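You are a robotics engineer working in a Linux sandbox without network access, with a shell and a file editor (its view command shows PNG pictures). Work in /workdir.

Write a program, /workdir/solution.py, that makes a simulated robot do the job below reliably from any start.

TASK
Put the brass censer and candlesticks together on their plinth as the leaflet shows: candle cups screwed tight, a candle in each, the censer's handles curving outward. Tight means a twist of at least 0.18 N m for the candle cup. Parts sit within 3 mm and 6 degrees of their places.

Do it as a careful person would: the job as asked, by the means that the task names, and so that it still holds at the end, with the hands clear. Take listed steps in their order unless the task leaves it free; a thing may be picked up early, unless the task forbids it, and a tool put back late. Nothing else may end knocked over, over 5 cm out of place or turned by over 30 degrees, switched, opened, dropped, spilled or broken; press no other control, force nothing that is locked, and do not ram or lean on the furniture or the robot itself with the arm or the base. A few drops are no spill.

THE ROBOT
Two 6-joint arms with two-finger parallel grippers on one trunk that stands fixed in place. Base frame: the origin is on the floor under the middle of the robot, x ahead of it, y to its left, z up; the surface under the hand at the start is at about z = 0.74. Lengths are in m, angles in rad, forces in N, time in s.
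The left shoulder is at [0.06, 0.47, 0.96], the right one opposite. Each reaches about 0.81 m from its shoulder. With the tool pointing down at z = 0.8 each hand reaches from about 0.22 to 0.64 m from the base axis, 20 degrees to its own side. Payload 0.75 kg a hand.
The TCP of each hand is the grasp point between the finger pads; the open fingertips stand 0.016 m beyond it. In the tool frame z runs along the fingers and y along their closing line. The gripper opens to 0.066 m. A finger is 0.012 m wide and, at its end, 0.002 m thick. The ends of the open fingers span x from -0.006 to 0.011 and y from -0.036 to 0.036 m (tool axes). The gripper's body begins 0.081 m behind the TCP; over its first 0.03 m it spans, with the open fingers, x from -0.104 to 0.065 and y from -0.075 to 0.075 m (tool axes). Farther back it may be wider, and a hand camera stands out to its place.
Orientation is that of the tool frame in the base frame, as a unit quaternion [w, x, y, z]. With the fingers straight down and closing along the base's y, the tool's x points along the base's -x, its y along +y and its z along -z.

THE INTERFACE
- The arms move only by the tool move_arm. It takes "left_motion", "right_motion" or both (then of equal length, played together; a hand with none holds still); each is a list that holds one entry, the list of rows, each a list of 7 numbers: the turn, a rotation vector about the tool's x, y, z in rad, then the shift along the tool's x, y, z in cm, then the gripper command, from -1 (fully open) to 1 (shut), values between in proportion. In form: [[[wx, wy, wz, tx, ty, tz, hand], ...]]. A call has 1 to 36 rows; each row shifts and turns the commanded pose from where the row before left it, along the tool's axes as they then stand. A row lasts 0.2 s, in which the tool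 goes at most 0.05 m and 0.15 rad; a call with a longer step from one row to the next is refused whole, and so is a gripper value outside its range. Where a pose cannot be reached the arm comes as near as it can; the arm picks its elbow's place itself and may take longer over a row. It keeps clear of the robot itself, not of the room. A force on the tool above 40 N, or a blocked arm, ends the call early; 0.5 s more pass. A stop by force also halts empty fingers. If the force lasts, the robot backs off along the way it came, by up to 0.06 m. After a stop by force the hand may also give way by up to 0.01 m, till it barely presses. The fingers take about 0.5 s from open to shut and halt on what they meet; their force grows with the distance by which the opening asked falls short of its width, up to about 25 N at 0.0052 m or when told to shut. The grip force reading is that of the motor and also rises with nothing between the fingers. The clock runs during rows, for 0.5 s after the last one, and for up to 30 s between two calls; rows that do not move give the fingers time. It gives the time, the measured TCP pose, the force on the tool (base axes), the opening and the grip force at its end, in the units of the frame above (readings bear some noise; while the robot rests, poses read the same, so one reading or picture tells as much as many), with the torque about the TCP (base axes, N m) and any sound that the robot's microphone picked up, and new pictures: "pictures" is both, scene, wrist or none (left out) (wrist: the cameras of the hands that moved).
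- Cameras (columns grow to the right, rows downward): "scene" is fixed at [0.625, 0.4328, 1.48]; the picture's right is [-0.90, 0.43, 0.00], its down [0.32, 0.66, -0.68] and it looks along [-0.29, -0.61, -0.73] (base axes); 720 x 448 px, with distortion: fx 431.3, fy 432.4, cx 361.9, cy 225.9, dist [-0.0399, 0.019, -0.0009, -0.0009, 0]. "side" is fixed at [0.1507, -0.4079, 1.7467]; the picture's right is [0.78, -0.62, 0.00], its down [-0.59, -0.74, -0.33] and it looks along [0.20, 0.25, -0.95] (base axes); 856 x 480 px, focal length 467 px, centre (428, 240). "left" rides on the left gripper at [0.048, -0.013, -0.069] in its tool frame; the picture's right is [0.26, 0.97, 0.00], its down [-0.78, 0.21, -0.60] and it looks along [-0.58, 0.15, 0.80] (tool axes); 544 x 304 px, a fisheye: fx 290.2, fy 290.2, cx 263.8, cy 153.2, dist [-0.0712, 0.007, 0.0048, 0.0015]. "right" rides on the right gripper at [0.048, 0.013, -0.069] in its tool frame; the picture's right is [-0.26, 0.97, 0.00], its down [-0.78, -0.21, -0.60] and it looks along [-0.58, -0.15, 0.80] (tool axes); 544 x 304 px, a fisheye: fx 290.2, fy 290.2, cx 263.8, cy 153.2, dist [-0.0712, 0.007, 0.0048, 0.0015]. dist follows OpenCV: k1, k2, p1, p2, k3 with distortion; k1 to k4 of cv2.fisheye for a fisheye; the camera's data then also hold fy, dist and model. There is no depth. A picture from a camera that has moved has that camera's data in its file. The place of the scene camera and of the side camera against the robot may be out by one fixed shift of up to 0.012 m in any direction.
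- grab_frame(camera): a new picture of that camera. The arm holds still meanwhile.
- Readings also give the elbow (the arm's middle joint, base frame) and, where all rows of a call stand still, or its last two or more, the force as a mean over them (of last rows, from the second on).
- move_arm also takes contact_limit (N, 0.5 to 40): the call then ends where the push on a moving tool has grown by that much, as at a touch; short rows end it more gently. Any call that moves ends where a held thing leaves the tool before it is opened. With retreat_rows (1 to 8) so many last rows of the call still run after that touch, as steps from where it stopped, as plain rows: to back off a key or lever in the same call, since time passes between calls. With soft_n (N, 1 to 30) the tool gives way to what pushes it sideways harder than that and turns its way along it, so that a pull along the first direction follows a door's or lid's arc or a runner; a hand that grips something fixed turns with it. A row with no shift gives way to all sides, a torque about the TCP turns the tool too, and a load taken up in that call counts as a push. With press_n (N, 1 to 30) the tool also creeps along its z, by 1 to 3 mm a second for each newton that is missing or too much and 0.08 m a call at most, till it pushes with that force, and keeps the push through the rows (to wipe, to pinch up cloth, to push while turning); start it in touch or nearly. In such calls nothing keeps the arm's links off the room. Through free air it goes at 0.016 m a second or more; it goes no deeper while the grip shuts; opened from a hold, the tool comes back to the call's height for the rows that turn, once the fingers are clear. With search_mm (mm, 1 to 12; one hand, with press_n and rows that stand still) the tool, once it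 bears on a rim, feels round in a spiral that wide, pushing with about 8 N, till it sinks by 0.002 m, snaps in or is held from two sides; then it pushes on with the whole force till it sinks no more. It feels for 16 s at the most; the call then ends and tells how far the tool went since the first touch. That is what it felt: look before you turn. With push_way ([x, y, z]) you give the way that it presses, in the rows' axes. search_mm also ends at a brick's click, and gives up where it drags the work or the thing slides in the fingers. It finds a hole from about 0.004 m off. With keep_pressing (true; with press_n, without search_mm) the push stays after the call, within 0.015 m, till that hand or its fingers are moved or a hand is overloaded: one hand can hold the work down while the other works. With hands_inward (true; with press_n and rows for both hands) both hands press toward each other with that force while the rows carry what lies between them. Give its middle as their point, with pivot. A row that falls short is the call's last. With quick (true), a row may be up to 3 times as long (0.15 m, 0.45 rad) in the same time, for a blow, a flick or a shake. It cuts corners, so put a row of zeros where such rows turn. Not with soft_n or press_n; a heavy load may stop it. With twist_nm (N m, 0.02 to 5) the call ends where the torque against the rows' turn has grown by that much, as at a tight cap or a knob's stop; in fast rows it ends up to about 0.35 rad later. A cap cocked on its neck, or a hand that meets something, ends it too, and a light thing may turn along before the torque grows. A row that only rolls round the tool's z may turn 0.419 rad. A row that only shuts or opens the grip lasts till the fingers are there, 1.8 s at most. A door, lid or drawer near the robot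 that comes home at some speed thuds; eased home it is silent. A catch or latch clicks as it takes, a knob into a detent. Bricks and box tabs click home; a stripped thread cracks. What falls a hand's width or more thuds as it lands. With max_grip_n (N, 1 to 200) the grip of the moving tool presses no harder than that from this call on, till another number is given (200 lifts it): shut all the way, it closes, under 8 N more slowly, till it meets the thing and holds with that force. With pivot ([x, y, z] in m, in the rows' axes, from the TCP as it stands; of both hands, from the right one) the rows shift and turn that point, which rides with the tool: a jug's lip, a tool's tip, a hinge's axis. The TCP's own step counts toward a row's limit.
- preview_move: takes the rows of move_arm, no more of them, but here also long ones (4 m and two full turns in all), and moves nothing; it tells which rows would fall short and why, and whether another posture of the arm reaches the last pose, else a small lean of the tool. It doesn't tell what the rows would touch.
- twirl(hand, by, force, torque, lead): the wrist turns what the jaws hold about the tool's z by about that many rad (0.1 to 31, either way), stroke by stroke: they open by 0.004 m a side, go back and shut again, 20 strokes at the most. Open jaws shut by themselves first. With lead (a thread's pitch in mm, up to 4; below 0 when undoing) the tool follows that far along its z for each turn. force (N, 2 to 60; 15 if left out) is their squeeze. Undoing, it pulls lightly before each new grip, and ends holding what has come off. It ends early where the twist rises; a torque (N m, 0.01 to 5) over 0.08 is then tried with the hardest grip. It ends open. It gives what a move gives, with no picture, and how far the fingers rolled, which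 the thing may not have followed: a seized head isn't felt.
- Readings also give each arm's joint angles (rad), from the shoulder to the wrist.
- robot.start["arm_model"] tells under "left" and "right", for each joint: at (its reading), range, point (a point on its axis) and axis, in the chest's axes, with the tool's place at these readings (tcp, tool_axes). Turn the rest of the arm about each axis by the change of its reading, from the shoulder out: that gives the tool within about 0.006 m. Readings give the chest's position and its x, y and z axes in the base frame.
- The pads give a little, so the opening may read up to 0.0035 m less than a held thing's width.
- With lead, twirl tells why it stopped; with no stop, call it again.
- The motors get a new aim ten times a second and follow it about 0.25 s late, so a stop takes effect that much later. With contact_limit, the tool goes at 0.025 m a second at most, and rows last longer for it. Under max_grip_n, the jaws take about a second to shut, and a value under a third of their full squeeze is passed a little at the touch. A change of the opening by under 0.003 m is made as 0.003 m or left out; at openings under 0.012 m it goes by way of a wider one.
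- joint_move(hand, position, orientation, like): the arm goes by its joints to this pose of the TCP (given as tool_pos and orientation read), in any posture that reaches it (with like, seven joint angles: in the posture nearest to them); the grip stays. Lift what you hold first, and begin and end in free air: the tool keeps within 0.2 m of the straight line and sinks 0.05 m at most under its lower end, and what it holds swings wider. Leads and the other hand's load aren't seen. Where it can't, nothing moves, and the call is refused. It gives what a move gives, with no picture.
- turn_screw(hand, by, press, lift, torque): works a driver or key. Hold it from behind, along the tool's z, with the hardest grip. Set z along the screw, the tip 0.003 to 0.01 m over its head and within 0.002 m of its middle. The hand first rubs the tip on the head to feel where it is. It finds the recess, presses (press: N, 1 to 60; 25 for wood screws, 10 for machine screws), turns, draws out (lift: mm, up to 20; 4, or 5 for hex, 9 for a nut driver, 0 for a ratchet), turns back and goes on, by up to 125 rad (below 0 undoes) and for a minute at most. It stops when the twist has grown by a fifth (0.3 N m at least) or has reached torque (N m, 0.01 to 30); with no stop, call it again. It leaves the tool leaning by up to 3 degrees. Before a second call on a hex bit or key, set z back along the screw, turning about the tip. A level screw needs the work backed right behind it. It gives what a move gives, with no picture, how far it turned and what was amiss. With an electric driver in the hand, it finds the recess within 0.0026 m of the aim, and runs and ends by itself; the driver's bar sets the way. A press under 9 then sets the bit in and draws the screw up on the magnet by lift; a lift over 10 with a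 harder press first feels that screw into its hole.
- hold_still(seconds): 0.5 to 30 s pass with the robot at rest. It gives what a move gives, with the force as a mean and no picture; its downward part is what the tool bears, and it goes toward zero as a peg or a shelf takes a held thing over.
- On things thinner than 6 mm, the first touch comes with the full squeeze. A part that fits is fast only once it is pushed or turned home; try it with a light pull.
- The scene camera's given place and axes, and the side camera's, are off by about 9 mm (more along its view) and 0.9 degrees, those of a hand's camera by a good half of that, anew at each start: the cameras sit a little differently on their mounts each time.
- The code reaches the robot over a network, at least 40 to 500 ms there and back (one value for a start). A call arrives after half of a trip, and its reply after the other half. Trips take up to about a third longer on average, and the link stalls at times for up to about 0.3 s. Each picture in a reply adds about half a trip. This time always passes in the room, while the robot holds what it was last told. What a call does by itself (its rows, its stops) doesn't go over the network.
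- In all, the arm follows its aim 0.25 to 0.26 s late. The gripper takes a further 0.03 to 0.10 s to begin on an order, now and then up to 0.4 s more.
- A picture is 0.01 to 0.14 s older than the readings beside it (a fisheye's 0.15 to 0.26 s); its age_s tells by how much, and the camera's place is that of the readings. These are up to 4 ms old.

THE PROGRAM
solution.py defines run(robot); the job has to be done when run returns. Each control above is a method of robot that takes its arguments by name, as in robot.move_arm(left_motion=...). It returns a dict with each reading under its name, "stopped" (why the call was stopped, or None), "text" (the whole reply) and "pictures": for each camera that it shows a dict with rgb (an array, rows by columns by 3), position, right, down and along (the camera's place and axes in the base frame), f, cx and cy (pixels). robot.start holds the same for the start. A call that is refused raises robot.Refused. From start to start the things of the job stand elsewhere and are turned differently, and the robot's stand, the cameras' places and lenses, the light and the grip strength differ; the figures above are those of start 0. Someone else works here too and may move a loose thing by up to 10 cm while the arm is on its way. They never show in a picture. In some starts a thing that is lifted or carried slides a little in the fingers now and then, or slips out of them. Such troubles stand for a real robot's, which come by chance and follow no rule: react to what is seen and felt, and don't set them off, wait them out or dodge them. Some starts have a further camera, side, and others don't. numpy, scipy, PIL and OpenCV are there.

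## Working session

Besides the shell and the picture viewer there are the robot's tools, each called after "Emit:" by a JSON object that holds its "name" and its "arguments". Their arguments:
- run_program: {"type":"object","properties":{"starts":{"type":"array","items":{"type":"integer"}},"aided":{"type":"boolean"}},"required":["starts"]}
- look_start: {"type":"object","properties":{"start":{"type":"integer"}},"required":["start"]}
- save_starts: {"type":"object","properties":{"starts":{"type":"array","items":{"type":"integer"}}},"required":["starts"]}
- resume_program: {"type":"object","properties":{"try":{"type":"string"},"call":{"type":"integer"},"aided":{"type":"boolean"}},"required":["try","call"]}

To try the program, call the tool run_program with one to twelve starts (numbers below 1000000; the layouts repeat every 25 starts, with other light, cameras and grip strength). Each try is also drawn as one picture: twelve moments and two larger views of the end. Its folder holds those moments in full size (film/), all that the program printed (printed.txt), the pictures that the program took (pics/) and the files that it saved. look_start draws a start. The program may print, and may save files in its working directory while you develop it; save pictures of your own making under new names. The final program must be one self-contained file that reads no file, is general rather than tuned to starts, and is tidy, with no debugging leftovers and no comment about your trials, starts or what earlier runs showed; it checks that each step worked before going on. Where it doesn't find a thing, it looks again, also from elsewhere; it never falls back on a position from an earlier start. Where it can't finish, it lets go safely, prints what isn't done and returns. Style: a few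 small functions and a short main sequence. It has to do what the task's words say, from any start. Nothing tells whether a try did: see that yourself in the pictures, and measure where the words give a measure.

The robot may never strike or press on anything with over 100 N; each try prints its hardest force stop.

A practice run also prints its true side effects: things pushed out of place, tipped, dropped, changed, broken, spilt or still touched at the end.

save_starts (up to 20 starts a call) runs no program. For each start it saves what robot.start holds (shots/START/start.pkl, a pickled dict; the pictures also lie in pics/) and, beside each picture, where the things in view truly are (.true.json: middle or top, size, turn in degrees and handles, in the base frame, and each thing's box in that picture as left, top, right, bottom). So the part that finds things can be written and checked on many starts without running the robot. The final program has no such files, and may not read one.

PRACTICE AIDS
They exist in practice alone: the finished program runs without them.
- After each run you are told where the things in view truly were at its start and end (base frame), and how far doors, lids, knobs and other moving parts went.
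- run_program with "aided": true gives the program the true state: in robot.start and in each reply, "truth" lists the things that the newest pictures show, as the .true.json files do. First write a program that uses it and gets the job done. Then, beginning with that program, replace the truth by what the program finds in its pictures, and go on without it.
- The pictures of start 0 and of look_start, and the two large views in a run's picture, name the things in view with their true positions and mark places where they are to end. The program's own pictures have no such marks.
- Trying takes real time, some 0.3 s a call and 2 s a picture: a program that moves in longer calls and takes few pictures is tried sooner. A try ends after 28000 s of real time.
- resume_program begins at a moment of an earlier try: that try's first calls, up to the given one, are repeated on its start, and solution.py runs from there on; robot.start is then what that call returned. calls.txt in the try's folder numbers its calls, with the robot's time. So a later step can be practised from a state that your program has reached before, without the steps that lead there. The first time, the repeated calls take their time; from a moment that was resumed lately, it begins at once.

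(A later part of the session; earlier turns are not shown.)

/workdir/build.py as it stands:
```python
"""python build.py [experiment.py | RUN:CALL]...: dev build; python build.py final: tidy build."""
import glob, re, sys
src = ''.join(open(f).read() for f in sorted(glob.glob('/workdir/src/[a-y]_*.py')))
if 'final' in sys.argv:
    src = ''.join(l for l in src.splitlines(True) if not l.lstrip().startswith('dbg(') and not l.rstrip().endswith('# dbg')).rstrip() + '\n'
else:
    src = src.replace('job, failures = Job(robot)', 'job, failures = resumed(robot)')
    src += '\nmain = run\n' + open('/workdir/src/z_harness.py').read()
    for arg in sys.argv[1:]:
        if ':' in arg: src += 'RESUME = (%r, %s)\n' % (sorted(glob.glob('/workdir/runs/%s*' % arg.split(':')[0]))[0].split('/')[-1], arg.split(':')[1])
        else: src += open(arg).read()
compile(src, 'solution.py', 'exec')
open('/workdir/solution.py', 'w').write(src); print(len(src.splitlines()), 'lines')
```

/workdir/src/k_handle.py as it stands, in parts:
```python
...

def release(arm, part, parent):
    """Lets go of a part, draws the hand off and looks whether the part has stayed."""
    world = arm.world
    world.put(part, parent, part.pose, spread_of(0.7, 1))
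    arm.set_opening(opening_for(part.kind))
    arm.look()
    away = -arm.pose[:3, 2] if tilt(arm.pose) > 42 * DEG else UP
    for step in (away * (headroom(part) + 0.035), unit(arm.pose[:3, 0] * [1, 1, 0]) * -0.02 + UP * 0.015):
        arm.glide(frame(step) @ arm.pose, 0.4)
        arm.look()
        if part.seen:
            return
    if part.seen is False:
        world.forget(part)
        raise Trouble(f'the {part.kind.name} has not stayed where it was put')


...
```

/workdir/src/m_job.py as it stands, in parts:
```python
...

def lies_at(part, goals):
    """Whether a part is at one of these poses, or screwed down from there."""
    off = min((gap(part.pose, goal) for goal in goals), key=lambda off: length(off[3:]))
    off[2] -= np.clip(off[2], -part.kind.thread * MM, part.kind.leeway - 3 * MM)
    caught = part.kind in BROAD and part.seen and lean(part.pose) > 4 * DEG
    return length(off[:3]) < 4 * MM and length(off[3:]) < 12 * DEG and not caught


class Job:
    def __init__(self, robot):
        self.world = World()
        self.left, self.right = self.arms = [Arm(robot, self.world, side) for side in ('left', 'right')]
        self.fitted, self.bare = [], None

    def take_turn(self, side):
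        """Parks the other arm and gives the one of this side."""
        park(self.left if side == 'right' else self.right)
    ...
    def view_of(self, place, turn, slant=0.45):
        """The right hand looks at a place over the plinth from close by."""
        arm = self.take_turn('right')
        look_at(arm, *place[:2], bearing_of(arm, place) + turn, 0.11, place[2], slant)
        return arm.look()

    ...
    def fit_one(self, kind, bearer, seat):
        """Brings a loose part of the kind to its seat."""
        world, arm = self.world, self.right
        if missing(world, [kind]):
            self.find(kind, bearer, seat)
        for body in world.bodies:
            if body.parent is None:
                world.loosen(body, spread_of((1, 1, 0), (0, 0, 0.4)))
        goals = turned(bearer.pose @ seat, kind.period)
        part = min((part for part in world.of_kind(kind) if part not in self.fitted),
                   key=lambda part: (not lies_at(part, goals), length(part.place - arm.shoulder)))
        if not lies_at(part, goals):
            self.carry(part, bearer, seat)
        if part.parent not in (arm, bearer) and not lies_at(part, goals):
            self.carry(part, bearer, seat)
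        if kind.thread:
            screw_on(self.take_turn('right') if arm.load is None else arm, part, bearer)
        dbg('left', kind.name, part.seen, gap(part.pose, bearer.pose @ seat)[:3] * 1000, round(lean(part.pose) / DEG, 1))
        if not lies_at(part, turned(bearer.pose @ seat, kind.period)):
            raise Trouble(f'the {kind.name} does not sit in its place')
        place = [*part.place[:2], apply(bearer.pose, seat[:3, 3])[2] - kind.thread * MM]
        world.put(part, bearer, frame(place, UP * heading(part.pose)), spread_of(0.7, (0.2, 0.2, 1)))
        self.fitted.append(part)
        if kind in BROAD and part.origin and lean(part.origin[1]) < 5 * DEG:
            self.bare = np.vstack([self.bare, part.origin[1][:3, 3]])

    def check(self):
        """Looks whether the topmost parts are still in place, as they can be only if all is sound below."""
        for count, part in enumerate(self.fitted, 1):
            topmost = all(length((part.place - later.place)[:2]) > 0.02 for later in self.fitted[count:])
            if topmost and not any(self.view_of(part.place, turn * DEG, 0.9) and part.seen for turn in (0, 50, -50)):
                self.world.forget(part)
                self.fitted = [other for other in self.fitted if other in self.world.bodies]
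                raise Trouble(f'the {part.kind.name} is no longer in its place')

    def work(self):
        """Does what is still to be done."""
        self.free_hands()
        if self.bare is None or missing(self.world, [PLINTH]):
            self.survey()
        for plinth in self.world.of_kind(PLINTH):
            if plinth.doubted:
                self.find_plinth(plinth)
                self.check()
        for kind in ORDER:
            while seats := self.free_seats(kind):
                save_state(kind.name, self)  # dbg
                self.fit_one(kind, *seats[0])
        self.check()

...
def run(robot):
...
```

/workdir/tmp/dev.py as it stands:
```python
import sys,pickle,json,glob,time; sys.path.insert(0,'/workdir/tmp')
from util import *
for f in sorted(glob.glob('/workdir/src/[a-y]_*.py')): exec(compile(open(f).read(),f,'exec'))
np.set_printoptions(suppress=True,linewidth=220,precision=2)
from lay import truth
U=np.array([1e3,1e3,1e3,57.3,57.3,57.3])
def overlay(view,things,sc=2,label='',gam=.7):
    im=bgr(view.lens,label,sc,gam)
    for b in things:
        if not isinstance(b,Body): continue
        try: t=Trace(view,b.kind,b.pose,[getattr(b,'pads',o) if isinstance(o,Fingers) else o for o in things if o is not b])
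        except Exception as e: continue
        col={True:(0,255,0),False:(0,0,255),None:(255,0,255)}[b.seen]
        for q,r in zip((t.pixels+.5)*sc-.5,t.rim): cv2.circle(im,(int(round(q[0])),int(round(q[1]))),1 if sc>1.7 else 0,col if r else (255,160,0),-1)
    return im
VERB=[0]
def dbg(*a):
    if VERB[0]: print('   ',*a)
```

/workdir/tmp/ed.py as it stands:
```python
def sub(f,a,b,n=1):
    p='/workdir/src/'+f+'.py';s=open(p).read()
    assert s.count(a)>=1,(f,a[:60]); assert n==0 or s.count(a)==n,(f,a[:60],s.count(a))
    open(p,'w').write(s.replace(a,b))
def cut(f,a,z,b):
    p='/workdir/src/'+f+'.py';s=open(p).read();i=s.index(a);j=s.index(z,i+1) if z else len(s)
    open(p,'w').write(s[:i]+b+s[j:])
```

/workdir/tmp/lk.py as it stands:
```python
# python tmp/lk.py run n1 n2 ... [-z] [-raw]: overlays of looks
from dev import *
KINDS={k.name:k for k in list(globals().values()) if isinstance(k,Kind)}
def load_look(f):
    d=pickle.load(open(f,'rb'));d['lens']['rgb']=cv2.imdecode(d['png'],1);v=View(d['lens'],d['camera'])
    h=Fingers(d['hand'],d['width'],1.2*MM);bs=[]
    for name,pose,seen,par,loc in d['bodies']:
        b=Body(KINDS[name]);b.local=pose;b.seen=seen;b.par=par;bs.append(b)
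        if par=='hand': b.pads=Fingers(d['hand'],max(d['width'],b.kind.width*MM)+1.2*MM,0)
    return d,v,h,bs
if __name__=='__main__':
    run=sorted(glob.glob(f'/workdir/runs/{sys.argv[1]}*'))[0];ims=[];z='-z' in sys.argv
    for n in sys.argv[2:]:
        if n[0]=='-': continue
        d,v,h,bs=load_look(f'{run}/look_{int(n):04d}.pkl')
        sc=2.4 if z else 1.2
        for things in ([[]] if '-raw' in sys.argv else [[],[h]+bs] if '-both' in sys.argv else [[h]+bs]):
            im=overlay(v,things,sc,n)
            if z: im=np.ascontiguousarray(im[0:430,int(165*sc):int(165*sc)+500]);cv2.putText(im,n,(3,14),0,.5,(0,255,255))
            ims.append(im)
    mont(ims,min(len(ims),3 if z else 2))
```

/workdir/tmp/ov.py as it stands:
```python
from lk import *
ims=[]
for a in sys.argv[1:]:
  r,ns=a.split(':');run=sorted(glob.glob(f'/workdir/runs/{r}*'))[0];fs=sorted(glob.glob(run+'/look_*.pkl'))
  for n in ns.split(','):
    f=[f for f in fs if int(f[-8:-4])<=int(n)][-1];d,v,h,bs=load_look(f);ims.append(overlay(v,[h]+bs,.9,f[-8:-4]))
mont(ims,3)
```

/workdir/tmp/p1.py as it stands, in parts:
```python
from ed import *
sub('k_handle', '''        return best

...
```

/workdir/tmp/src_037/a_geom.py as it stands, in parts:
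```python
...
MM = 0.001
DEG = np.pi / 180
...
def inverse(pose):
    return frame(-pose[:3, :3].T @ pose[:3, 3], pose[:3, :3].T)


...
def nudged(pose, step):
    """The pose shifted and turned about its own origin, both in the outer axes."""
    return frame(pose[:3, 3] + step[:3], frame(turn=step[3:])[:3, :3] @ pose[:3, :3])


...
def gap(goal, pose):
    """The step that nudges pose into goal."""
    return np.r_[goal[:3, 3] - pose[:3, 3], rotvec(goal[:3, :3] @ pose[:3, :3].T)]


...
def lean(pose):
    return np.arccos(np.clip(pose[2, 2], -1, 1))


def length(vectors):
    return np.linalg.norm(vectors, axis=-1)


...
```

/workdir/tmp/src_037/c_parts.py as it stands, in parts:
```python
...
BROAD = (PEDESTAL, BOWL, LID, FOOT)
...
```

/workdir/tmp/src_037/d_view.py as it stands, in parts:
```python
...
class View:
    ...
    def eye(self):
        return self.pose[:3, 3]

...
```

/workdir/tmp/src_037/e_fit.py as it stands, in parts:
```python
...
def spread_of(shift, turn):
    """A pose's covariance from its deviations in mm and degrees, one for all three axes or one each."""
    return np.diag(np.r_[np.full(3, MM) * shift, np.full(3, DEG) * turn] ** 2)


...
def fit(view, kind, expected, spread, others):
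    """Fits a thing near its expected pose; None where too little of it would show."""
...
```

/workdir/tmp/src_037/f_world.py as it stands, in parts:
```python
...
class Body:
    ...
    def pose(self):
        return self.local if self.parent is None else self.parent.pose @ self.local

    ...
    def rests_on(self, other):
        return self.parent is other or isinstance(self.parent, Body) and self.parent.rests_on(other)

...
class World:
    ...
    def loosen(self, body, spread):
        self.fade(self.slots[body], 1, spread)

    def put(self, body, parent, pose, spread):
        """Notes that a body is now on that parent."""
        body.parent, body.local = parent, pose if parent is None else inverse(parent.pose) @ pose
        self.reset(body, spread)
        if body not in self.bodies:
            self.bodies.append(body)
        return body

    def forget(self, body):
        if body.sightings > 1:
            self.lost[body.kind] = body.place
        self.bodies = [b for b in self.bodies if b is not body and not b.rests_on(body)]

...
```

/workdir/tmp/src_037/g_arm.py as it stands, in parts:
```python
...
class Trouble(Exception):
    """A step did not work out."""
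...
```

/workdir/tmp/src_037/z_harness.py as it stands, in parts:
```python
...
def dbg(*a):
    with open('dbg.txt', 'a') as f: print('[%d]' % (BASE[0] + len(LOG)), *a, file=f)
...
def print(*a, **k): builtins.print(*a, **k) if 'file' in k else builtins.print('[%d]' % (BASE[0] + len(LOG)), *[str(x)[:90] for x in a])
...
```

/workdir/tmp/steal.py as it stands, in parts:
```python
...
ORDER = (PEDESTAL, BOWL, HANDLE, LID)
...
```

```bash
cd /workdir; sed -n '266,298p;714,780p' runs/039_start208/dbg.txt | cut -c1-200; cd tmp; python ov.py 039_start208:394,397,404,977,979,981,1003,1025,1029
```

```text
[375] near right handle cost 6.0 (3, 18, array([ 0.32, -0.6 ,  0.75]))
[375] travel height 0.848 took 0.848 clear 49
[379] look r [ 0.6  0.2  0.4 -0.1  0.1 -0. ] 
[381] look r [-0.4 -0.7 -0.1  0.2 -0.1 -0.2] rack+82/96 hand+64/54
[383] stays handle [-1.94 -6.86  0.99 -2.9  -0.59 -2.19] 53 64 61
[383] look r [-0.   0.1 -0.7  0.3 -0.2 -0.1] rack+82/81 hand+60/55
[385] look r [ 0.1  0.5 -0.8  0.  -0.1 -0. ] rack+86/98 hand+60/53
[385]   line [-1.12  0.43]
[386]   line [ 0.86 -1.03]
[387]   line [ 0.1  -0.29]
[387] pick off [-0.83 -0.   -0.85]
[389] closed 10.9 27.0
[390] look r [0. 0. 0. 0. 0. 0.] hand+68/62
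[392] look r [-0.3 -0.3 -0.2 -0.   0.1  0. ] rack+79/96 hand+63/64
[392] in hand True [ 0.97 -0.51 -3.92 -2.36  3.64 -3.76] 10.9
[392] travel height 0.823 took 0.823 clear 34
[397] look r [ 0.8 -0.3 -0.5  0.1  0.1 -0.1] hand!53/29
[398] STOP move_arm stopped in row 6 (right hand): the force on the tool passed its limit at 46 N (the readings are from after the stop); the commanded pose is now the measured one
[398] TROUBLE the right arm was stopped in row 6 (right hand): the force on the tool passed its limit at 46 N (the readings are from after the stop); the commanded pose is now the measured one
[398] travel height 0.817 took 0.817 clear 28
[404] look r [ 0.   0.  -0.3 -0.1 -0.  -0.1] rack+83/95 hand+75/93 hand+67/73
[406] stays handle [-1.64 -2.12  8.42 -6.56  1.49 -1.09] 76 67 64
[406] look r [-0.5 -0.2  0.   0.1 -0.  -0. ] rack+80/96 hand+63/71
[408] look r [-0.1  0.1 -0.   0.  -0.   0. ] rack+76/90 hand+66/70
[410]   down 0 0 [-1.13 -0.09  6.17 -0.07  0.49  0.42]
[411]   down 0 0 [-2.17  1.    3.55  0.05  0.89  0.59]
[412]   down 1 0 [-2.21  1.09  3.4  -0.02  0.97  0.6 ]
[413]   down 0 0 [-2.38  1.09  2.2   0.15  1.12  0.92]
[414]   down 1 0 [-2.62  1.19  2.08  0.31  1.12  0.6 ]
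[415]   down 2 0 [-2.51  0.92  2.16  0.08  1.21  0.61]
[417] stays handle [-0.86 -2.34  7.26 -4.05  1.36  0.67] 40 62 58
[417] look r [0. 0. 0. 0. 0. 0.] hand+57/49
[417] lowered handle 0 [-2.57  0.5   2.5  -0.27  1.09  0.53]
[961] lowered handle 2 [-1.61  1.18  8.17  0.26 -0.74 -0.  ]
[963] stays handle [-3.66  4.13 -3.13  6.48  6.49  0.92] 124 74 71
[963] look r [-0.2 -0.2 -0.2 -0.  -0.   0.1] hand+70/68
[965] stays handle [-4.25  3.55 -2.9   5.96  6.91  0.23] 137 74 71
[965] look r [-0.1 -0.  -0.2  0.  -0.1 -0. ] hand+70/67
[965]   line [ 0.2  -1.35]
[966]   line [-0.54 -0.11]
[967]   down 0 0 [ 0.58  1.73 16.34  0.09 -0.24  0.3 ]
[968]   down 0 0 [-0.77  1.7  12.59 -0.09  0.24  0.3 ]
[969]   down 0 0 [-2.68  1.03  7.48 -0.51  1.1   0.29]
[970]   down 0 0 [-1.44  1.24  3.64 -0.09  0.02 -0.18]
[971]   down 0 0 [-2.24  0.47  0.33  0.07  0.51 -0.38]
[972]   down 0 0 [-2.72  0.41 -1.64  0.03  0.69 -0.37]
[973]   down 0 0 [-4.73  0.13 -5.88 -0.17  1.42 -0.3 ]
[974]   down 1 0 [-4.72  0.43 -6.58 -0.06  1.38 -0.32]
[975]   down 2 0 [-5.13  0.85 -7.35 -0.27  1.63 -0.49]
[977] stays handle [ 1.14 -1.27  4.94 -2.54 -1.74  0.39] 23 75 70
[977] look r [-0.1  0.2  0.1 -0.1 -0.   0. ] hand+69/66
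[977] lowered handle 3 [-4.41  1.64 -7.43 -0.35  1.51 -0.69]
[979] look r [ 0.3  0.5 -0.3 -0.2  0.1  0.1] bowl+69/78 hand+74/93
[981] look r [-0.9  0.   0.4  0.1 -0.2  0.1] hand+81/94 pede+77/66 bowl+75/85 hand+75/61
[981] left handle True [-2.99  1.39 -6.03] 2.8
[981] TROUBLE the handle does not sit in its place
[981] state saved handle
[981] plan handle cost 1.5 3 0 bowl
[981] travel height 0.926 took 0.926 clear 37
[987] look r [-0.6  0.3 -0.5  0.1 -0.2  0.3] cand+80/78 bowl+82/98 hand+73/71
[989] look r [-0.4 -0.3  0.2  0.1 -0.2 -0.1] bowl+81/97 hand+74/76
[991] look r [ 0.2  0.  -0.   0.1  0.   0.1] bowl+79/96 hand+74/80
[993] look r [ 0.2 -0.2  0.1  0.   0.  -0. ] bowl+78/97 hand+75/76
[993]   line [-0.41  0.22]
[993] pick off [-0.16  0.39 -0.42]
[995] closed 11.2 27.4
[996] stays handle [ 1.44 -1.25  5.91  0.35 -0.12 -0.95] 30 71 70
[996] look r [-0.1 -0.   0.2 -0.   0.   0. ] cand+77/73 bowl+78/97 hand+70/49
[998] look r [-0.4 -0.1  0.3  0.   0.  -0. ] cand+61/60 bowl+75/95 hand+72/72
[998] in hand True [ 0.52 -0.04 -1.88 -0.37  0.8   1.41] 11.2
[998] travel height 0.915 took 0.915 clear 28
[1003] stays handle [ 1.56 -2.51  3.09 -1.76 -1.04 -0.13] 25 77 73
[1003] look r [ 0.4 -0.1 -1.   0.1  0.2 -0.1] cand+79/75 bowl+84/98 hand+73/72
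[1005] look r [-0.2  0.   0.3  0.  -0.1  0.1] cand+58/43 bowl+77/99 hand+72/70
[1007] stays handle [ 1.33 -1.83  2.04 -1.31 -1.23 -0.58] 19 76 75
[1007] look r [ 0.1 -0.   0.  -0.  -0.  -0. ] cand!52/42 bowl+79/98 hand+75/68
[1009] look r [-0.2  0.1  0.3 -0.  -0.1 -0. ] cand!53/44 bowl+80/96 hand+74/64
[1009]   line [ 0.49 -2.59]
[1010]   line [-1.12  0.72]
[1011]   line [-0.96 -0.13]
[1012]   line [ 0.45 -1.5 ]
[1013]   line [-0.56 -0.27]
[1014]   down 0 0 [-1.13  0.88 13.31  0.02  0.2  -0.26]
[1015]   down 0 0 [-1.36  0.86 12.21 -0.08  0.24 -0.26]
[1016]   down 0 0 [-2.23  0.55  8.97 -0.2   0.55 -0.24]
[1017]   down 0 0 [-2.13  0.4   4.11 -0.1   0.17 -0.06]
[1018]   down 0 0 [-1.87  0.74  1.12 -0.14  0.07  0.22]
[1019]   down 0 0 [-3.18  0.49 -2.78 -0.44  0.21  0.34]
[1020]   down 1 0 [-3.65  0.99 -3.69 -0.33  0.16  0.35]
[1021]   down 0 0 [-4.48  1.83 -4.89 -0.43  0.21  0.51]
[1022]   down 1 0 [-4.61  1.84 -5.09 -0.54  0.25  0.51]
[1023]   down 2 0 [-4.63  1.85 -5.2  -0.54  0.25  0.51]
[1025] look r [ 2.4 -1.9 -1.3  0.5  0.4  0.2] cand+77/67 bowl+77/94 hand+72/43
[1025] lowered handle 0 [-1.67  0.31 -5.3  -0.67 -0.33  0.69]
[1027] look r [-0.5  0.2 -0.4  0.  -0.2 -0. ] bowl!42/52 hand+79/91
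[1029] look r [-1.5  0.9  0.6 -0.2 -0.2 -0.2] bowl+81/91 hand+76/79
[1029] left handle True [-0.62  0.23 -4.02] 0.2
[1029] TROUBLE the handle does not sit in its place
[1029] state saved handle
[1029] plan handle cost 1.1 0 0 bowl
```

View /workdir/tmp/a.png

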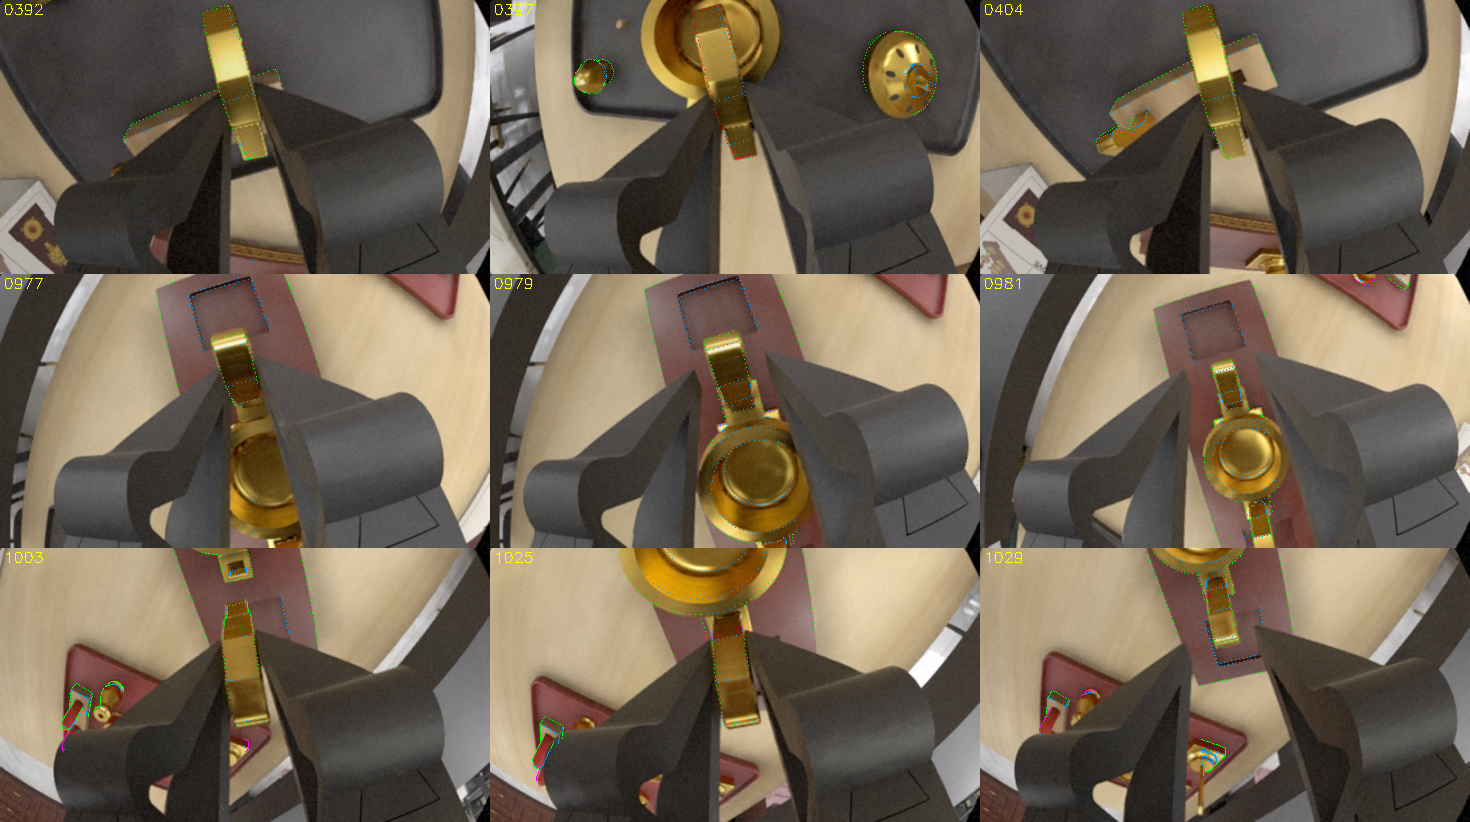

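```bash
cd /workdir/tmp; cat > lean2.py <<'EOF'
from lk import *
import re
from multiprocessing import Pool
PRI={'mid':spread_of(1.5,(2,2,1)),'wide':spread_of(1.5,(4,4,1))}
def one(run):
    out=[]
    try: txt=open(run+'/dbg.txt').read()
    except: return out
    fs=sorted(glob.glob(run+'/look_*.pkl'))
    for m in re.finditer(r'\[(\d+)\] left ([a-z ]+) (True|False|None) \[(.*?)\] ([\d.]+)',txt):
        n=int(m[1]);L=[load_look(f) for f in [f for f in fs if n-4<=int(f[-8:-4])<=n][-2:]]
        if len(L)<2: continue
        res={'old':np.r_[np.array(m[4].split(),float),float(m[5])]}
        try:
          for key,cov in PRI.items():
            loc=None
            for d,v,h,bs in L:
                b=min([b for b in bs if b.kind.name==m[2] and isinstance(b.par,int)],key=lambda b:length(b.place-h.pose[:3,3]))
                P=bs[b.par].pose;pose=b.pose if loc is None else P@loc
                ray=b.place-v.eye;noise=spread_of(0.4+0.7*length(ray),0.02/b.kind.shape.size);noise[:3,:3]+=np.outer(ray,ray)*.004**2
                fd=fit(v,b.kind,pose,cov+noise,[h]+[o for o in bs if o is not b])
                if fd and fd.good:
                    gain=cov@np.linalg.inv(np.eye(6)+fd.info@(cov+noise));pose=nudged(pose,gain@fd.told);cov=cov-gain@fd.info@cov
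                loc=inverse(P)@pose
            res[key]=np.r_[res['old'][:3]+(pose[:3,3]-b.place)*1000,lean(pose)/DEG]
        except ValueError: continue
        bad=('[%d] TROUBLE'%n) in txt
        out.append((m[2],run.split('/')[-1],n,bad,res))
    return out
if __name__=='__main__':
    runs=[r for r in sorted(glob.glob('/workdir/runs/0[23]*')) if int(r.split('/')[-1][:3])>=28]
    res=sum(Pool(2).map(one,runs),[])
    for k in ORDER:
        r=[x for x in res if x[0]==k.name and not x[3]]
        print(k.name,len(r))
        for key in ('old','mid','wide'):
            a=np.array([x[4][key] for x in r]);print('  %4s'%key,'xy',np.percentile(length(a[:,:2]),[50,95,100]),'z',np.percentile(a[:,2],[0,5,50,95,100]),'lean',np.percentile(a[:,3],[50,95,100]))
        for x in res:
            if x[0]==k.name and (x[3] or x[4]['wide'][3]>3.3 and k in BROAD): print('     ',x[1:4],x[4]['old'],x[4]['wide'])
EOF
time python lean2.py
```

```text
pedestal 40
   old xy [1.2  1.76 2.04] z [-2.52 -2.36 -1.83  0.54  2.03] lean [0.7  1.93 6.4 ]
   mid xy [1.43 2.11 2.66] z [-2.77 -2.65 -2.02 -0.9   0.59] lean [0.85 2.46 8.62]
  wide xy [1.42 2.13 3.22] z [-2.77 -2.65 -2.01 -0.89  1.02] lean [0.87 2.45 8.75]
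      ('028_start144', 176, False) [-1.31 -0.8   1.11  6.4 ] [-2.05 -0.64  0.32  8.75]
      ('029_start135', 143, True) [ 0.1  -3.35  2.63  4.  ] [ 0.2  -5.06  2.2   9.77]
      ('029_start140', 148, True) [-4.61 -1.22  2.8   6.7 ] [-4.94 -1.18  1.88  9.35]
      ('029_start143', 156, True) [-3.61 -5.46  2.56  7.1 ] [-4.07 -6.43  2.03 10.9 ]
      ('029_start144', 163, True) [-4.52 -3.19  2.85  1.2 ] [-4.43 -3.2   2.73  1.21]
      ('029_start145', 192, True) [-5.77 -2.12  3.05  6.6 ] [-6.12 -2.16  2.35  8.68]
      ('029_start156', 149, True) [-4.08  0.58  1.88  5.4 ] [-4.82  0.85  1.02  9.38]
      ('038_start221', 192, True) [-4.31 -5.48  1.99  9.1 ] [-4.99 -6.1   2.2  10.87]
      ('039_start216', 162, False) [ 0.51 -1.42  2.03  2.6 ] [-0.56 -3.17  1.02  8.02]
bowl 41
   old xy [1.09 2.09 2.25] z [-2.13 -2.    0.52  1.98  2.43] lean [0.3 0.8 1. ]
   mid xy [1.03 2.09 2.25] z [-2.27 -2.01  0.44  1.79  2.35] lean [0.37 0.82 0.87]
  wide xy [1.11 2.1  2.25] z [-2.26 -2.02  0.44  1.79  2.35] lean [0.38 0.82 0.92]
      ('039_start216', 1275, True) [3.08 4.45 2.55 3.6 ] [0.91 2.65 0.65 9.87]
      ('039_start216', 1688, True) [2.54 3.09 1.34 3.  ] [0.96 1.21 0.41 9.82]
      ('039_start216', 2092, True) [ 1.61  1.99 -0.83  9.2 ] [ 1.71  1.96 -1.45  9.48]
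handle 76
   old xy [0.88 1.99 2.65] z [-2.93 -2.22 -0.01  1.41  1.82] lean [1.   2.12 3.4 ]
   mid xy [ 1.03  2.58 80.86] z [-2.56 -1.85  0.35  1.59  2.11] lean [1.47 3.41 4.47]
  wide xy [ 1.03  2.48 80.61] z [-2.68 -1.89  0.31  1.66  2.08] lean [1.5  3.17 5.19]
      ('039_start208', 981, True) [-2.99  1.39 -6.03  2.8 ] [ 1.15 -2.53 -4.89  5.74]
      ('039_start208', 1029, True) [-0.62  0.23 -4.02  0.2 ] [-0.67  0.17 -1.36  1.29]
lid 38
   old xy [1.17 1.74 1.89] z [-1.11 -0.75  0.1   1.78  2.89] lean [0.7  1.31 1.7 ]
   mid xy [1.26 1.77 1.9 ] z [-1.1  -0.91  0.3   2.03  3.02] lean [0.79 1.54 1.9 ]
  wide xy [1.24 1.81 1.9 ] z [-1.1  -0.77  0.37  2.    2.94] lean [0.78 1.62 1.85]
finial 32
   old xy [1.51 2.22 2.31] z [-3.77 -2.04  0.54  2.    2.2 ] lean [3.25 4.82 5.7 ]
   mid xy [1.61 2.27 2.3 ] z [-3.78 -2.03  0.6   2.09  2.32] lean [3.47 4.83 5.73]
  wide xy [1.61 2.22 2.3 ] z [-3.78 -2.03  0.6   2.09  2.21] lean [3.48 4.83 5.73]
candlestick foot 60
   old xy [0.73 1.17 1.69] z [-1.3  -0.35  1.12  2.2   2.66] lean [0.3 0.9 1. ]
   mid xy [0.7  1.23 1.71] z [-1.66 -0.53  1.17  2.2   2.53] lean [0.34 0.85 1.09]
  wide xy [0.7  1.23 1.71] z [-1.65 -0.52  1.19  2.2   2.54] lean [0.34 0.85 1.09]
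      ('029_start135', 731, True) [-0.32 -3.22  5.21  3.2 ] [-0.01 -4.18  4.9   7.36]
      ('029_start140', 666, True) [-2.69  0.01  3.93  3.7 ] [-3.57 -0.51  3.84  7.23]
      ('029_start143', 771, True) [-3.36 -3.57  4.73  3.9 ] [-3.53 -3.62  3.68  4.89]
      ('029_start145', 662, True) [-0.66 -0.74  5.71  0.6 ] [-0.38 -0.28  3.26  0.55]
      ('029_start156', 787, True) [-1.98  0.54  5.51  3.1 ] [-1.98  0.62  3.76  4.17]
      ('036_start168', 334, True) [1.88 1.95 4.77 2.  ] [3.37 2.4  3.24 7.56]
stem 53
   old xy [0.64 1.22 1.93] z [-0.35 -0.07  1.34  2.14  2.84] lean [0.4  1.06 2.5 ]
   mid xy [0.7  1.86 2.45] z [-0.27  0.25  1.36  2.22  3.77] lean [0.43 2.69 3.95]
  wide xy [0.68 1.86 2.45] z [-0.27  0.22  1.35  2.22  2.44] lean [0.44 2.13 3.99]
drip pan 32
   old xy [0.88 1.44 1.53] z [0.11 0.37 1.61 2.94 3.53] lean [0.35 1.03 1.6 ]
   mid xy [0.81 1.37 1.43] z [0.2  0.47 1.65 2.84 3.64] lean [0.43 1.09 1.69]
  wide xy [0.8  1.37 1.43] z [0.2  0.49 1.65 2.85 3.65] lean [0.44 1.1  1.7 ]
      ('031_start167', 1213, True) [0.74 1.2  3.8  0.8 ] [0.68 1.26 3.87 0.92]
candle cup 30
   old xy [1.07 1.88 2.17] z [-3.89 -3.81 -2.89 -2.04 -1.08] lean [0.7  1.65 1.7 ]
   mid xy [1.13 1.95 2.09] z [-3.92 -3.75 -2.87 -2.   -1.16] lean [0.77 1.73 2.53]
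  wide xy [1.15 1.91 2.1 ] z [-3.92 -3.74 -2.84 -2.   -1.15] lean [0.77 1.74 2.57]
candle 30
   old xy [0.86 2.02 2.32] z [-0.38  0.04  1.56  2.81  3.35] lean [0.3  1.42 1.6 ]
   mid xy [1.1  2.48 6.64] z [-0.24  0.25  1.24  2.6   3.79] lean [0.45 1.87 7.49]
  wide xy [1.2  4.3  6.87] z [-1.07 -0.13  1.1   2.59  3.78] lean [0.56 3.97 6.1 ]
real	0m34.286s
user	1m0.982s
sys	0m0.549s
```

```bash
cd /workdir; cat src/j_search.py
```

```text
# ---------------------------------------------------------------- searching

@dataclass
class Ground:
    """A part of the table with the kinds that stand there and the places (x, y, bearing) to look at it from."""
    side: str
    kinds: tuple
    area: tuple
    lookouts: tuple


MIDDLE = Ground('right', (PLINTH,), ((0.17, 0.72), (-0.45, 0)),
                ((0.36, -0.2, 0), (0.44, -0.2, 80), (0.48, -0.22, -10), (0.42, -0.25, -80)))
DARK_TRAY = Ground('right', CENSER_PARTS, ((0.17, 0.72), (-0.78, -0.35)),
                   ((0.40, -0.53, -90), (0.42, -0.56, 90), (0.45, -0.56, 0), (0.32, -0.56, 170)))
RED_TRAY = Ground('left', CANDLESTICK_PARTS, ((0.17, 0.72), (-0.12, 0.36)),
                  ((0.40, -0.06, -70), (0.37, 0.1, 0), (0.44, 0.1, -90), (0.51, 0.11, -10), (0.43, 0.13, 70)))
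GROUNDS = (MIDDLE, DARK_TRAY, RED_TRAY)


def ground_round(place):
    """The ground within a hand's length of a place."""
    x, y = place[:2]
    side, ahead = ('left', -40) if y > -0.06 else ('right', 30 if y > -0.4 else 0)
    return Ground(side, (), ((x - 0.14, x + 0.14), (y - 0.14, y + 0.14)),
                  [(x, y, ahead + turn) for turn in (0, 70, -70)])


def park(arm):
    y = 0.3 if arm.side == 'left' else -0.42
    if length(arm.place - [0.313, y, TABLE + 0.23]) > 0.045:
        look_at(arm, 0.40, y, 0)


def tune(arm):
    """Learns where an arm's camera sits, and leaves the arm parked."""
    pictures = []
    for bearing in (50, -50, 0):
        look_at(arm, 0.40, 0.2 if arm.side == 'left' else -0.35, bearing * DEG)
        pictures.append(arm.picture())
    arm.mount, arm.tuned = fit_mount(arm.mount, arm.width, pictures), True
    park(arm)


def inspect_rack(arm, rack):
    """Looks along a rack from close by to note what stands in it."""
    kind = RACKED[rack.kind]
    for turn in sorted((90, -90, 60, -120), key=lambda turn: -np.cos(heading(rack.pose) + turn * DEG))[:3]:
        if missing(arm.world, [kind]):
            look_at(arm, *rack.place[:2], heading(rack.pose) + turn * DEG, 0.15)
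            view = arm.look(rack)
            for hole in RACK_HOLES if rack.seen else ():
                recognise(arm, view, kind, rack, hole, 0.6 if kind is HANDLE else 0.4)
    if rack.misses > 1:
        arm.world.forget(rack)


def doubtful_places(world, views, kinds, area):
    """Where one of the kinds has been seen only once, or where brass shows that may be a missing one."""
    places = [body.place for body in world.bodies if body.kind in kinds and body.sightings < 2]
    for view, kind in product(views, missing(world, kinds)):
        for place in patches(view, kind, world.bodies, area) if kind.matter == 'brass' else ():
            if all(length((place - other)[:2]) > 0.04 for other in places):
                places.append(place)
    return places[:8]


def search(arm, ground, kinds):
    """Looks over a ground, from ever new places and from close by, until all of the kinds have been seen twice."""
    world, draws, views = arm.world, np.random.default_rng(len(arm.world.slots)), []

    def look_for_them(least, *lookout):
        if missing(world, kinds) or any(body.sightings < 2 for body in world.bodies if body.kind in kinds):
            look_at(arm, *lookout)
            views.append(arm.look())
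            discover(arm, views[-1], kinds, ground.area, least)

    for scatter, least in enumerate((0.58, 0.52, 0.47)):
        views.clear()
        for x, y, bearing in draws.normal(ground.lookouts, scatter * np.array([0.02, 0.03, 25])):
            look_for_them(least, x, y, bearing * DEG)
        for rack in [body for body in world.bodies if body.kind in RACKED and body.kind in kinds]:
            inspect_rack(arm, rack)
        for place, turn in product(doubtful_places(world, views, kinds, ground.area), (-35, 35)):
            look_for_them(least, *place[:2], bearing_of(arm, place) + turn * DEG, 0.15)


def free_holes(world, kind):
    """The racks, and the poses of the holes in them, that could take a part of this kind."""
    standing = [part for part in world.of_kind(kind) if lean(part.pose) < 30 * DEG]
    return [(rack, rack.pose @ hole) for rack in world.bodies if RACKED.get(rack.kind) is kind for hole in RACK_HOLES
            if all(length(part.place - (rack.pose @ hole)[:3, 3]) > 0.01 for part in standing)]


def examine(arm, kind, place):
    """Looks at a place from four sides, and notes the missing part if it is there in whatever attitude."""
    world, views = arm.world, []
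    for turn in (-80, -25, 30, 85):
        look_at(arm, *place[:2], bearing_of(arm, place) + turn * DEG, 0.07 + 0.6 * kind.shape.size)
        views.append(arm.look())
    holes = [pose for _, hole in free_holes(world, kind) for pose in turned(hole, np.pi)]
    rate, pose = likeliest(views, kind, world.bodies, place, holes)
    dbg('examined', kind.name, place[:2] * 1000, 'merit %d' % (100 * rate), pose[:3, 3] * 1000, 'lean %.0f' % (lean(pose) / DEG))
    if rate > 0.47:
        part = world.put(Body(kind), None, levelled(kind, pose), spread_of(1.5, 1.5))
        if not world.measure(arm, views[-1], part):
            world.forget(part)


def hunt(arm, ground, kind):
    """Looks over a ground for a part that has been dropped or moved, and examines whatever may be it."""
    world, examined = arm.world, []
    for x, y, bearing in ground.lookouts:
        look_at(arm, x, y, bearing * DEG)
        places = patches(arm.look(), kind, world.bodies, ground.area)
        for place in sorted(places, key=lambda place: length(place[:2] - np.mean(ground.area, 1))):
            if missing(world, [kind]) and sum(length(place - other) < 0.02 for other in examined) < 2:
                examine(arm, kind, place)
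                examined.append(place)
        if not missing(world, [kind]):
            return


def bare_places(arm):
    """Places between the arms round which the pictures show only flat table or tray, and known things."""
    world, cell = arm.world, 0.004
    grid = np.stack(np.meshgrid(np.arange(0.15, 0.56, cell), np.arange(-0.2, 0.2, cell), [TABLE + 0.002]), -1)[:, :, 0]
    points, shown, rough = grid.reshape(-1, 3), False, False
    for x, y, bearing in ((0.33, 0.0, -90), (0.36, -0.02, -20), (0.30, 0.0, -150)):
        look_at(arm, x, y, bearing * DEG)
        view = arm.look()
        slope = length(np.concatenate([cv2.blur(s, (3, 3)) for s in view.slopes], -1)) / (view.colour.sum(-1) + 60)
        odd = np.uint8((slope > 0.022) | (cv2.blur(view.matter['wood'] + view.matter['cloth'], (7, 7)) < 0.5))
        for body in world.bodies:
            cv2.fillConvexPoly(odd, hull := cv2.convexHull(np.int32(view.project(body.dots))), 0)
            cv2.polylines(odd, [hull], True, 0, 13)
        clear = view.shows(points) & ~arm.fingers(4 * MM).hides(view.eye, points) & (length(points - view.eye) < 0.45)
        odd = view.sample(cv2.dilate(odd, np.ones((3, 3))), view.project(grid)).ravel() > 0
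        shown, rough = shown | clear, rough | clear & odd
    room = cv2.distanceTransform(np.pad(np.uint8(shown & ~rough).reshape(grid.shape[:2]), 1), cv2.DIST_L2, 5)
    np.savez('bare.npz', shown=shown.reshape(grid.shape[:2]), rough=rough.reshape(grid.shape[:2]), room=room)  # dbg
    return grid[(room[1:-1, 1:-1] * cell > 0.042) & (grid[..., 0] > Room(world).dots[:, 0].min() - 0.01)]
```

```bash
cd /workdir/tmp; cat > p.py <<'EOF'
from ed import *
sub('k_handle', '''def release(arm, part, parent):
    """Lets go of a part, draws the hand off and looks whether the part has stayed."""
    world = arm.world
    world.put(part, parent, part.pose, spread_of(0.7, 1))
''', '''def settling(kind):
    """The spread of a part's pose once it is let go; a broad one may tip, with an edge on its recess's rim."""
    return spread_of(1, (4, 4, 1)) if kind in BROAD else spread_of(0.7, 1)


def release(arm, part, parent):
    """Lets go of a part, draws the hand off and looks whether the part has stayed."""
    world = arm.world
    world.put(part, parent, part.pose, settling(part.kind))
''')
cut('m_job', 'def lies_at', 'class Job', '''def tipped(part):
    """Whether the newest picture shows a broad part with an edge up on its recess's rim."""
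    return part.kind in BROAD and part.seen and lean(part.pose) > 3.5 * DEG


def lies_at(part, goals):
    """Whether a part is at one of these poses, or screwed down from there; its height is the least sure."""
    off = min((gap(part.pose, goal) for goal in goals), key=lambda off: length(off[3:]))
    off[2] -= np.clip(off[2], -max(part.kind.thread, 4) * MM, part.kind.leeway - 3 * MM)
    return length(off[:3]) < 4 * MM and length(off[3:]) < 12 * DEG and not tipped(part)


''')
cut('m_job', '    def check', '    def work', '''    def check(self):
        """Looks whether the topmost parts are still in place, as they can be only if all is sound below."""
        for count, part in enumerate(self.fitted, 1):
            if all(length((part.place - later.place)[:2]) > 0.02 for later in self.fitted[count:]):
                self.world.loosen(part, settling(part.kind) * (part.kind in BROAD))
                if not any(self.view_of(part.place, turn * DEG, 0.9) and part.seen for turn in (0, 50, -50)):
                    self.world.forget(part)
                if not part.seen or tipped(part):
                    self.fitted = [other for other in self.fitted if other is not part and not other.rests_on(part)]
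                    raise Trouble(f'the {part.kind.name} is no longer in its place')

''')
sub('m_job', '''if kind in BROAD and part.origin and lean(part.origin[1]) < 5 * DEG:''',
 '''if kind in BROAD and part.origin and part.origin[0] is None and lean(part.origin[1]) < 5 * DEG:''')
EOF
python p.py; cd ..; cat tmp/censer.py; echo 'ORDER = (PEDESTAL, BOWL)' > tmp/two.py; python build.py 039_start216:162 tmp/two.py; sed -n 160,164p runs/039_start216/calls.txt | cut -c1-150
```

```text
ORDER = (PEDESTAL, BOWL, HANDLE, LID, FINIAL)
GROUNDS = (MIDDLE, DARK_TRAY, RED_TRAY)
2188 lines
160 299.0 s move_arm
161 301.3 s move_arm
162 302.1 s move_arm
163 306.8 s move_arm
164 307.6 s joint_move
```

Emit:
{"name": "resume_program", "arguments": {"try": "039_start216", "call": 162}}

```text
start 216: the program ran to its end; ended at 740 s after 315 calls; force stops 0; side effects: none; picture: runs/040_start216/film.png
truly, at the start (base frame, m): rosewood plinth middle [0.44, -0.195, 0.753], turned 147.0 degrees; candlestick foot middle [0.325, 0.165, 0.796], turned -90.0 degrees; candlestick stem middle [0.5, 0.19, 0.772], turned -90.0 degrees; drip pan middle [0.408, 0.165, 0.75], turned -90.0 degrees; red candle middle [0.548, 0.14, 0.777], turned -90.0 degrees; candlestick foot middle [0.325, 0.055, 0.796], turned -90.0 degrees; candlestick stem middle [0.5, 0.03, 0.772], turned -90.0 degrees; drip pan middle [0.408, 0.055, 0.75], turned -90.0 degrees; red candle middle [0.548, 0.08, 0.777], turned -90.0 degrees; censer pedestal middle [0.33, -0.455, 0.767], turned -90.0 degrees; censer bowl middle [0.4, -0.55, 0.769], turned -90.0 degrees; censer handle middle [0.42, -0.448, 0.776], turned -90.0 degrees; censer handle middle [0.48, -0.448, 0.776], turned -90.0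 degrees; censer lid middle [0.484, -0.589, 0.765], turned -178.0 degrees; lotus bud finial middle [0.337, -0.612, 0.76], turned 80.0 degrees; candle cup middle [0.485, 0.135, 0.758], turned -90.0 degrees
truly, at the end (base frame, m): rosewood plinth middle [0.439, -0.196, 0.753], turned 147.0 degrees; candlestick foot middle [0.325, 0.165, 0.796], turned -90.0 degrees; candlestick stem middle [0.5, 0.19, 0.772], turned -90.0 degrees; drip pan middle [0.408, 0.165, 0.75], turned -90.0 degrees; red candle middle [0.548, 0.14, 0.777], turned -90.0 degrees; candlestick foot middle [0.325, 0.055, 0.796], turned -90.0 degrees; candlestick stem middle [0.5, 0.03, 0.772], turned -90.0 degrees; drip pan middle [0.408, 0.055, 0.75], turned -90.0 degrees; red candle middle [0.548, 0.08, 0.777], turned -90.0 degrees; censer pedestal middle [0.438, -0.196, 0.783], turned -33.0 degrees; censer bowl middle [0.438, -0.196, 0.819], turned -33.0 degrees; censer handle middle [0.42, -0.448, 0.776], turned -90.0 degrees; censer handle middle [0.48, -0.448, 0.776], turned -90.0 degrees; censer lid middle [0.484, -0.589, 0.765], turned -178.0 degrees; lotus bud finial middle [0.337, -0.612, 0.76], turned 80.0 degrees; candle cup middle [0.485, 0.135, 0.758], turned -90.0 degrees
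[349] the bowl does not go in
[383] the pedestal is no longer in its place
[477] real 402 s, cpu 15 s, calls 315
```

```bash
cd /workdir; python build.py final; python tmp/unused.py; grep -n -E "dbg|open\(|pickle|savez|PRACT" solution.py; awk 'length>120' solution.py | wc -l; python -m pyflakes solution.py 2>&1 | head; cp solution.py tmp/final_041.py; rm -rf tmp/src_041; cp -r src tmp/src_041
```

```text
2105 lines
long insert 37
unused local run_down drags
unused arg run_down drags
unused def run
0
python3.13: No module named pyflakes
```

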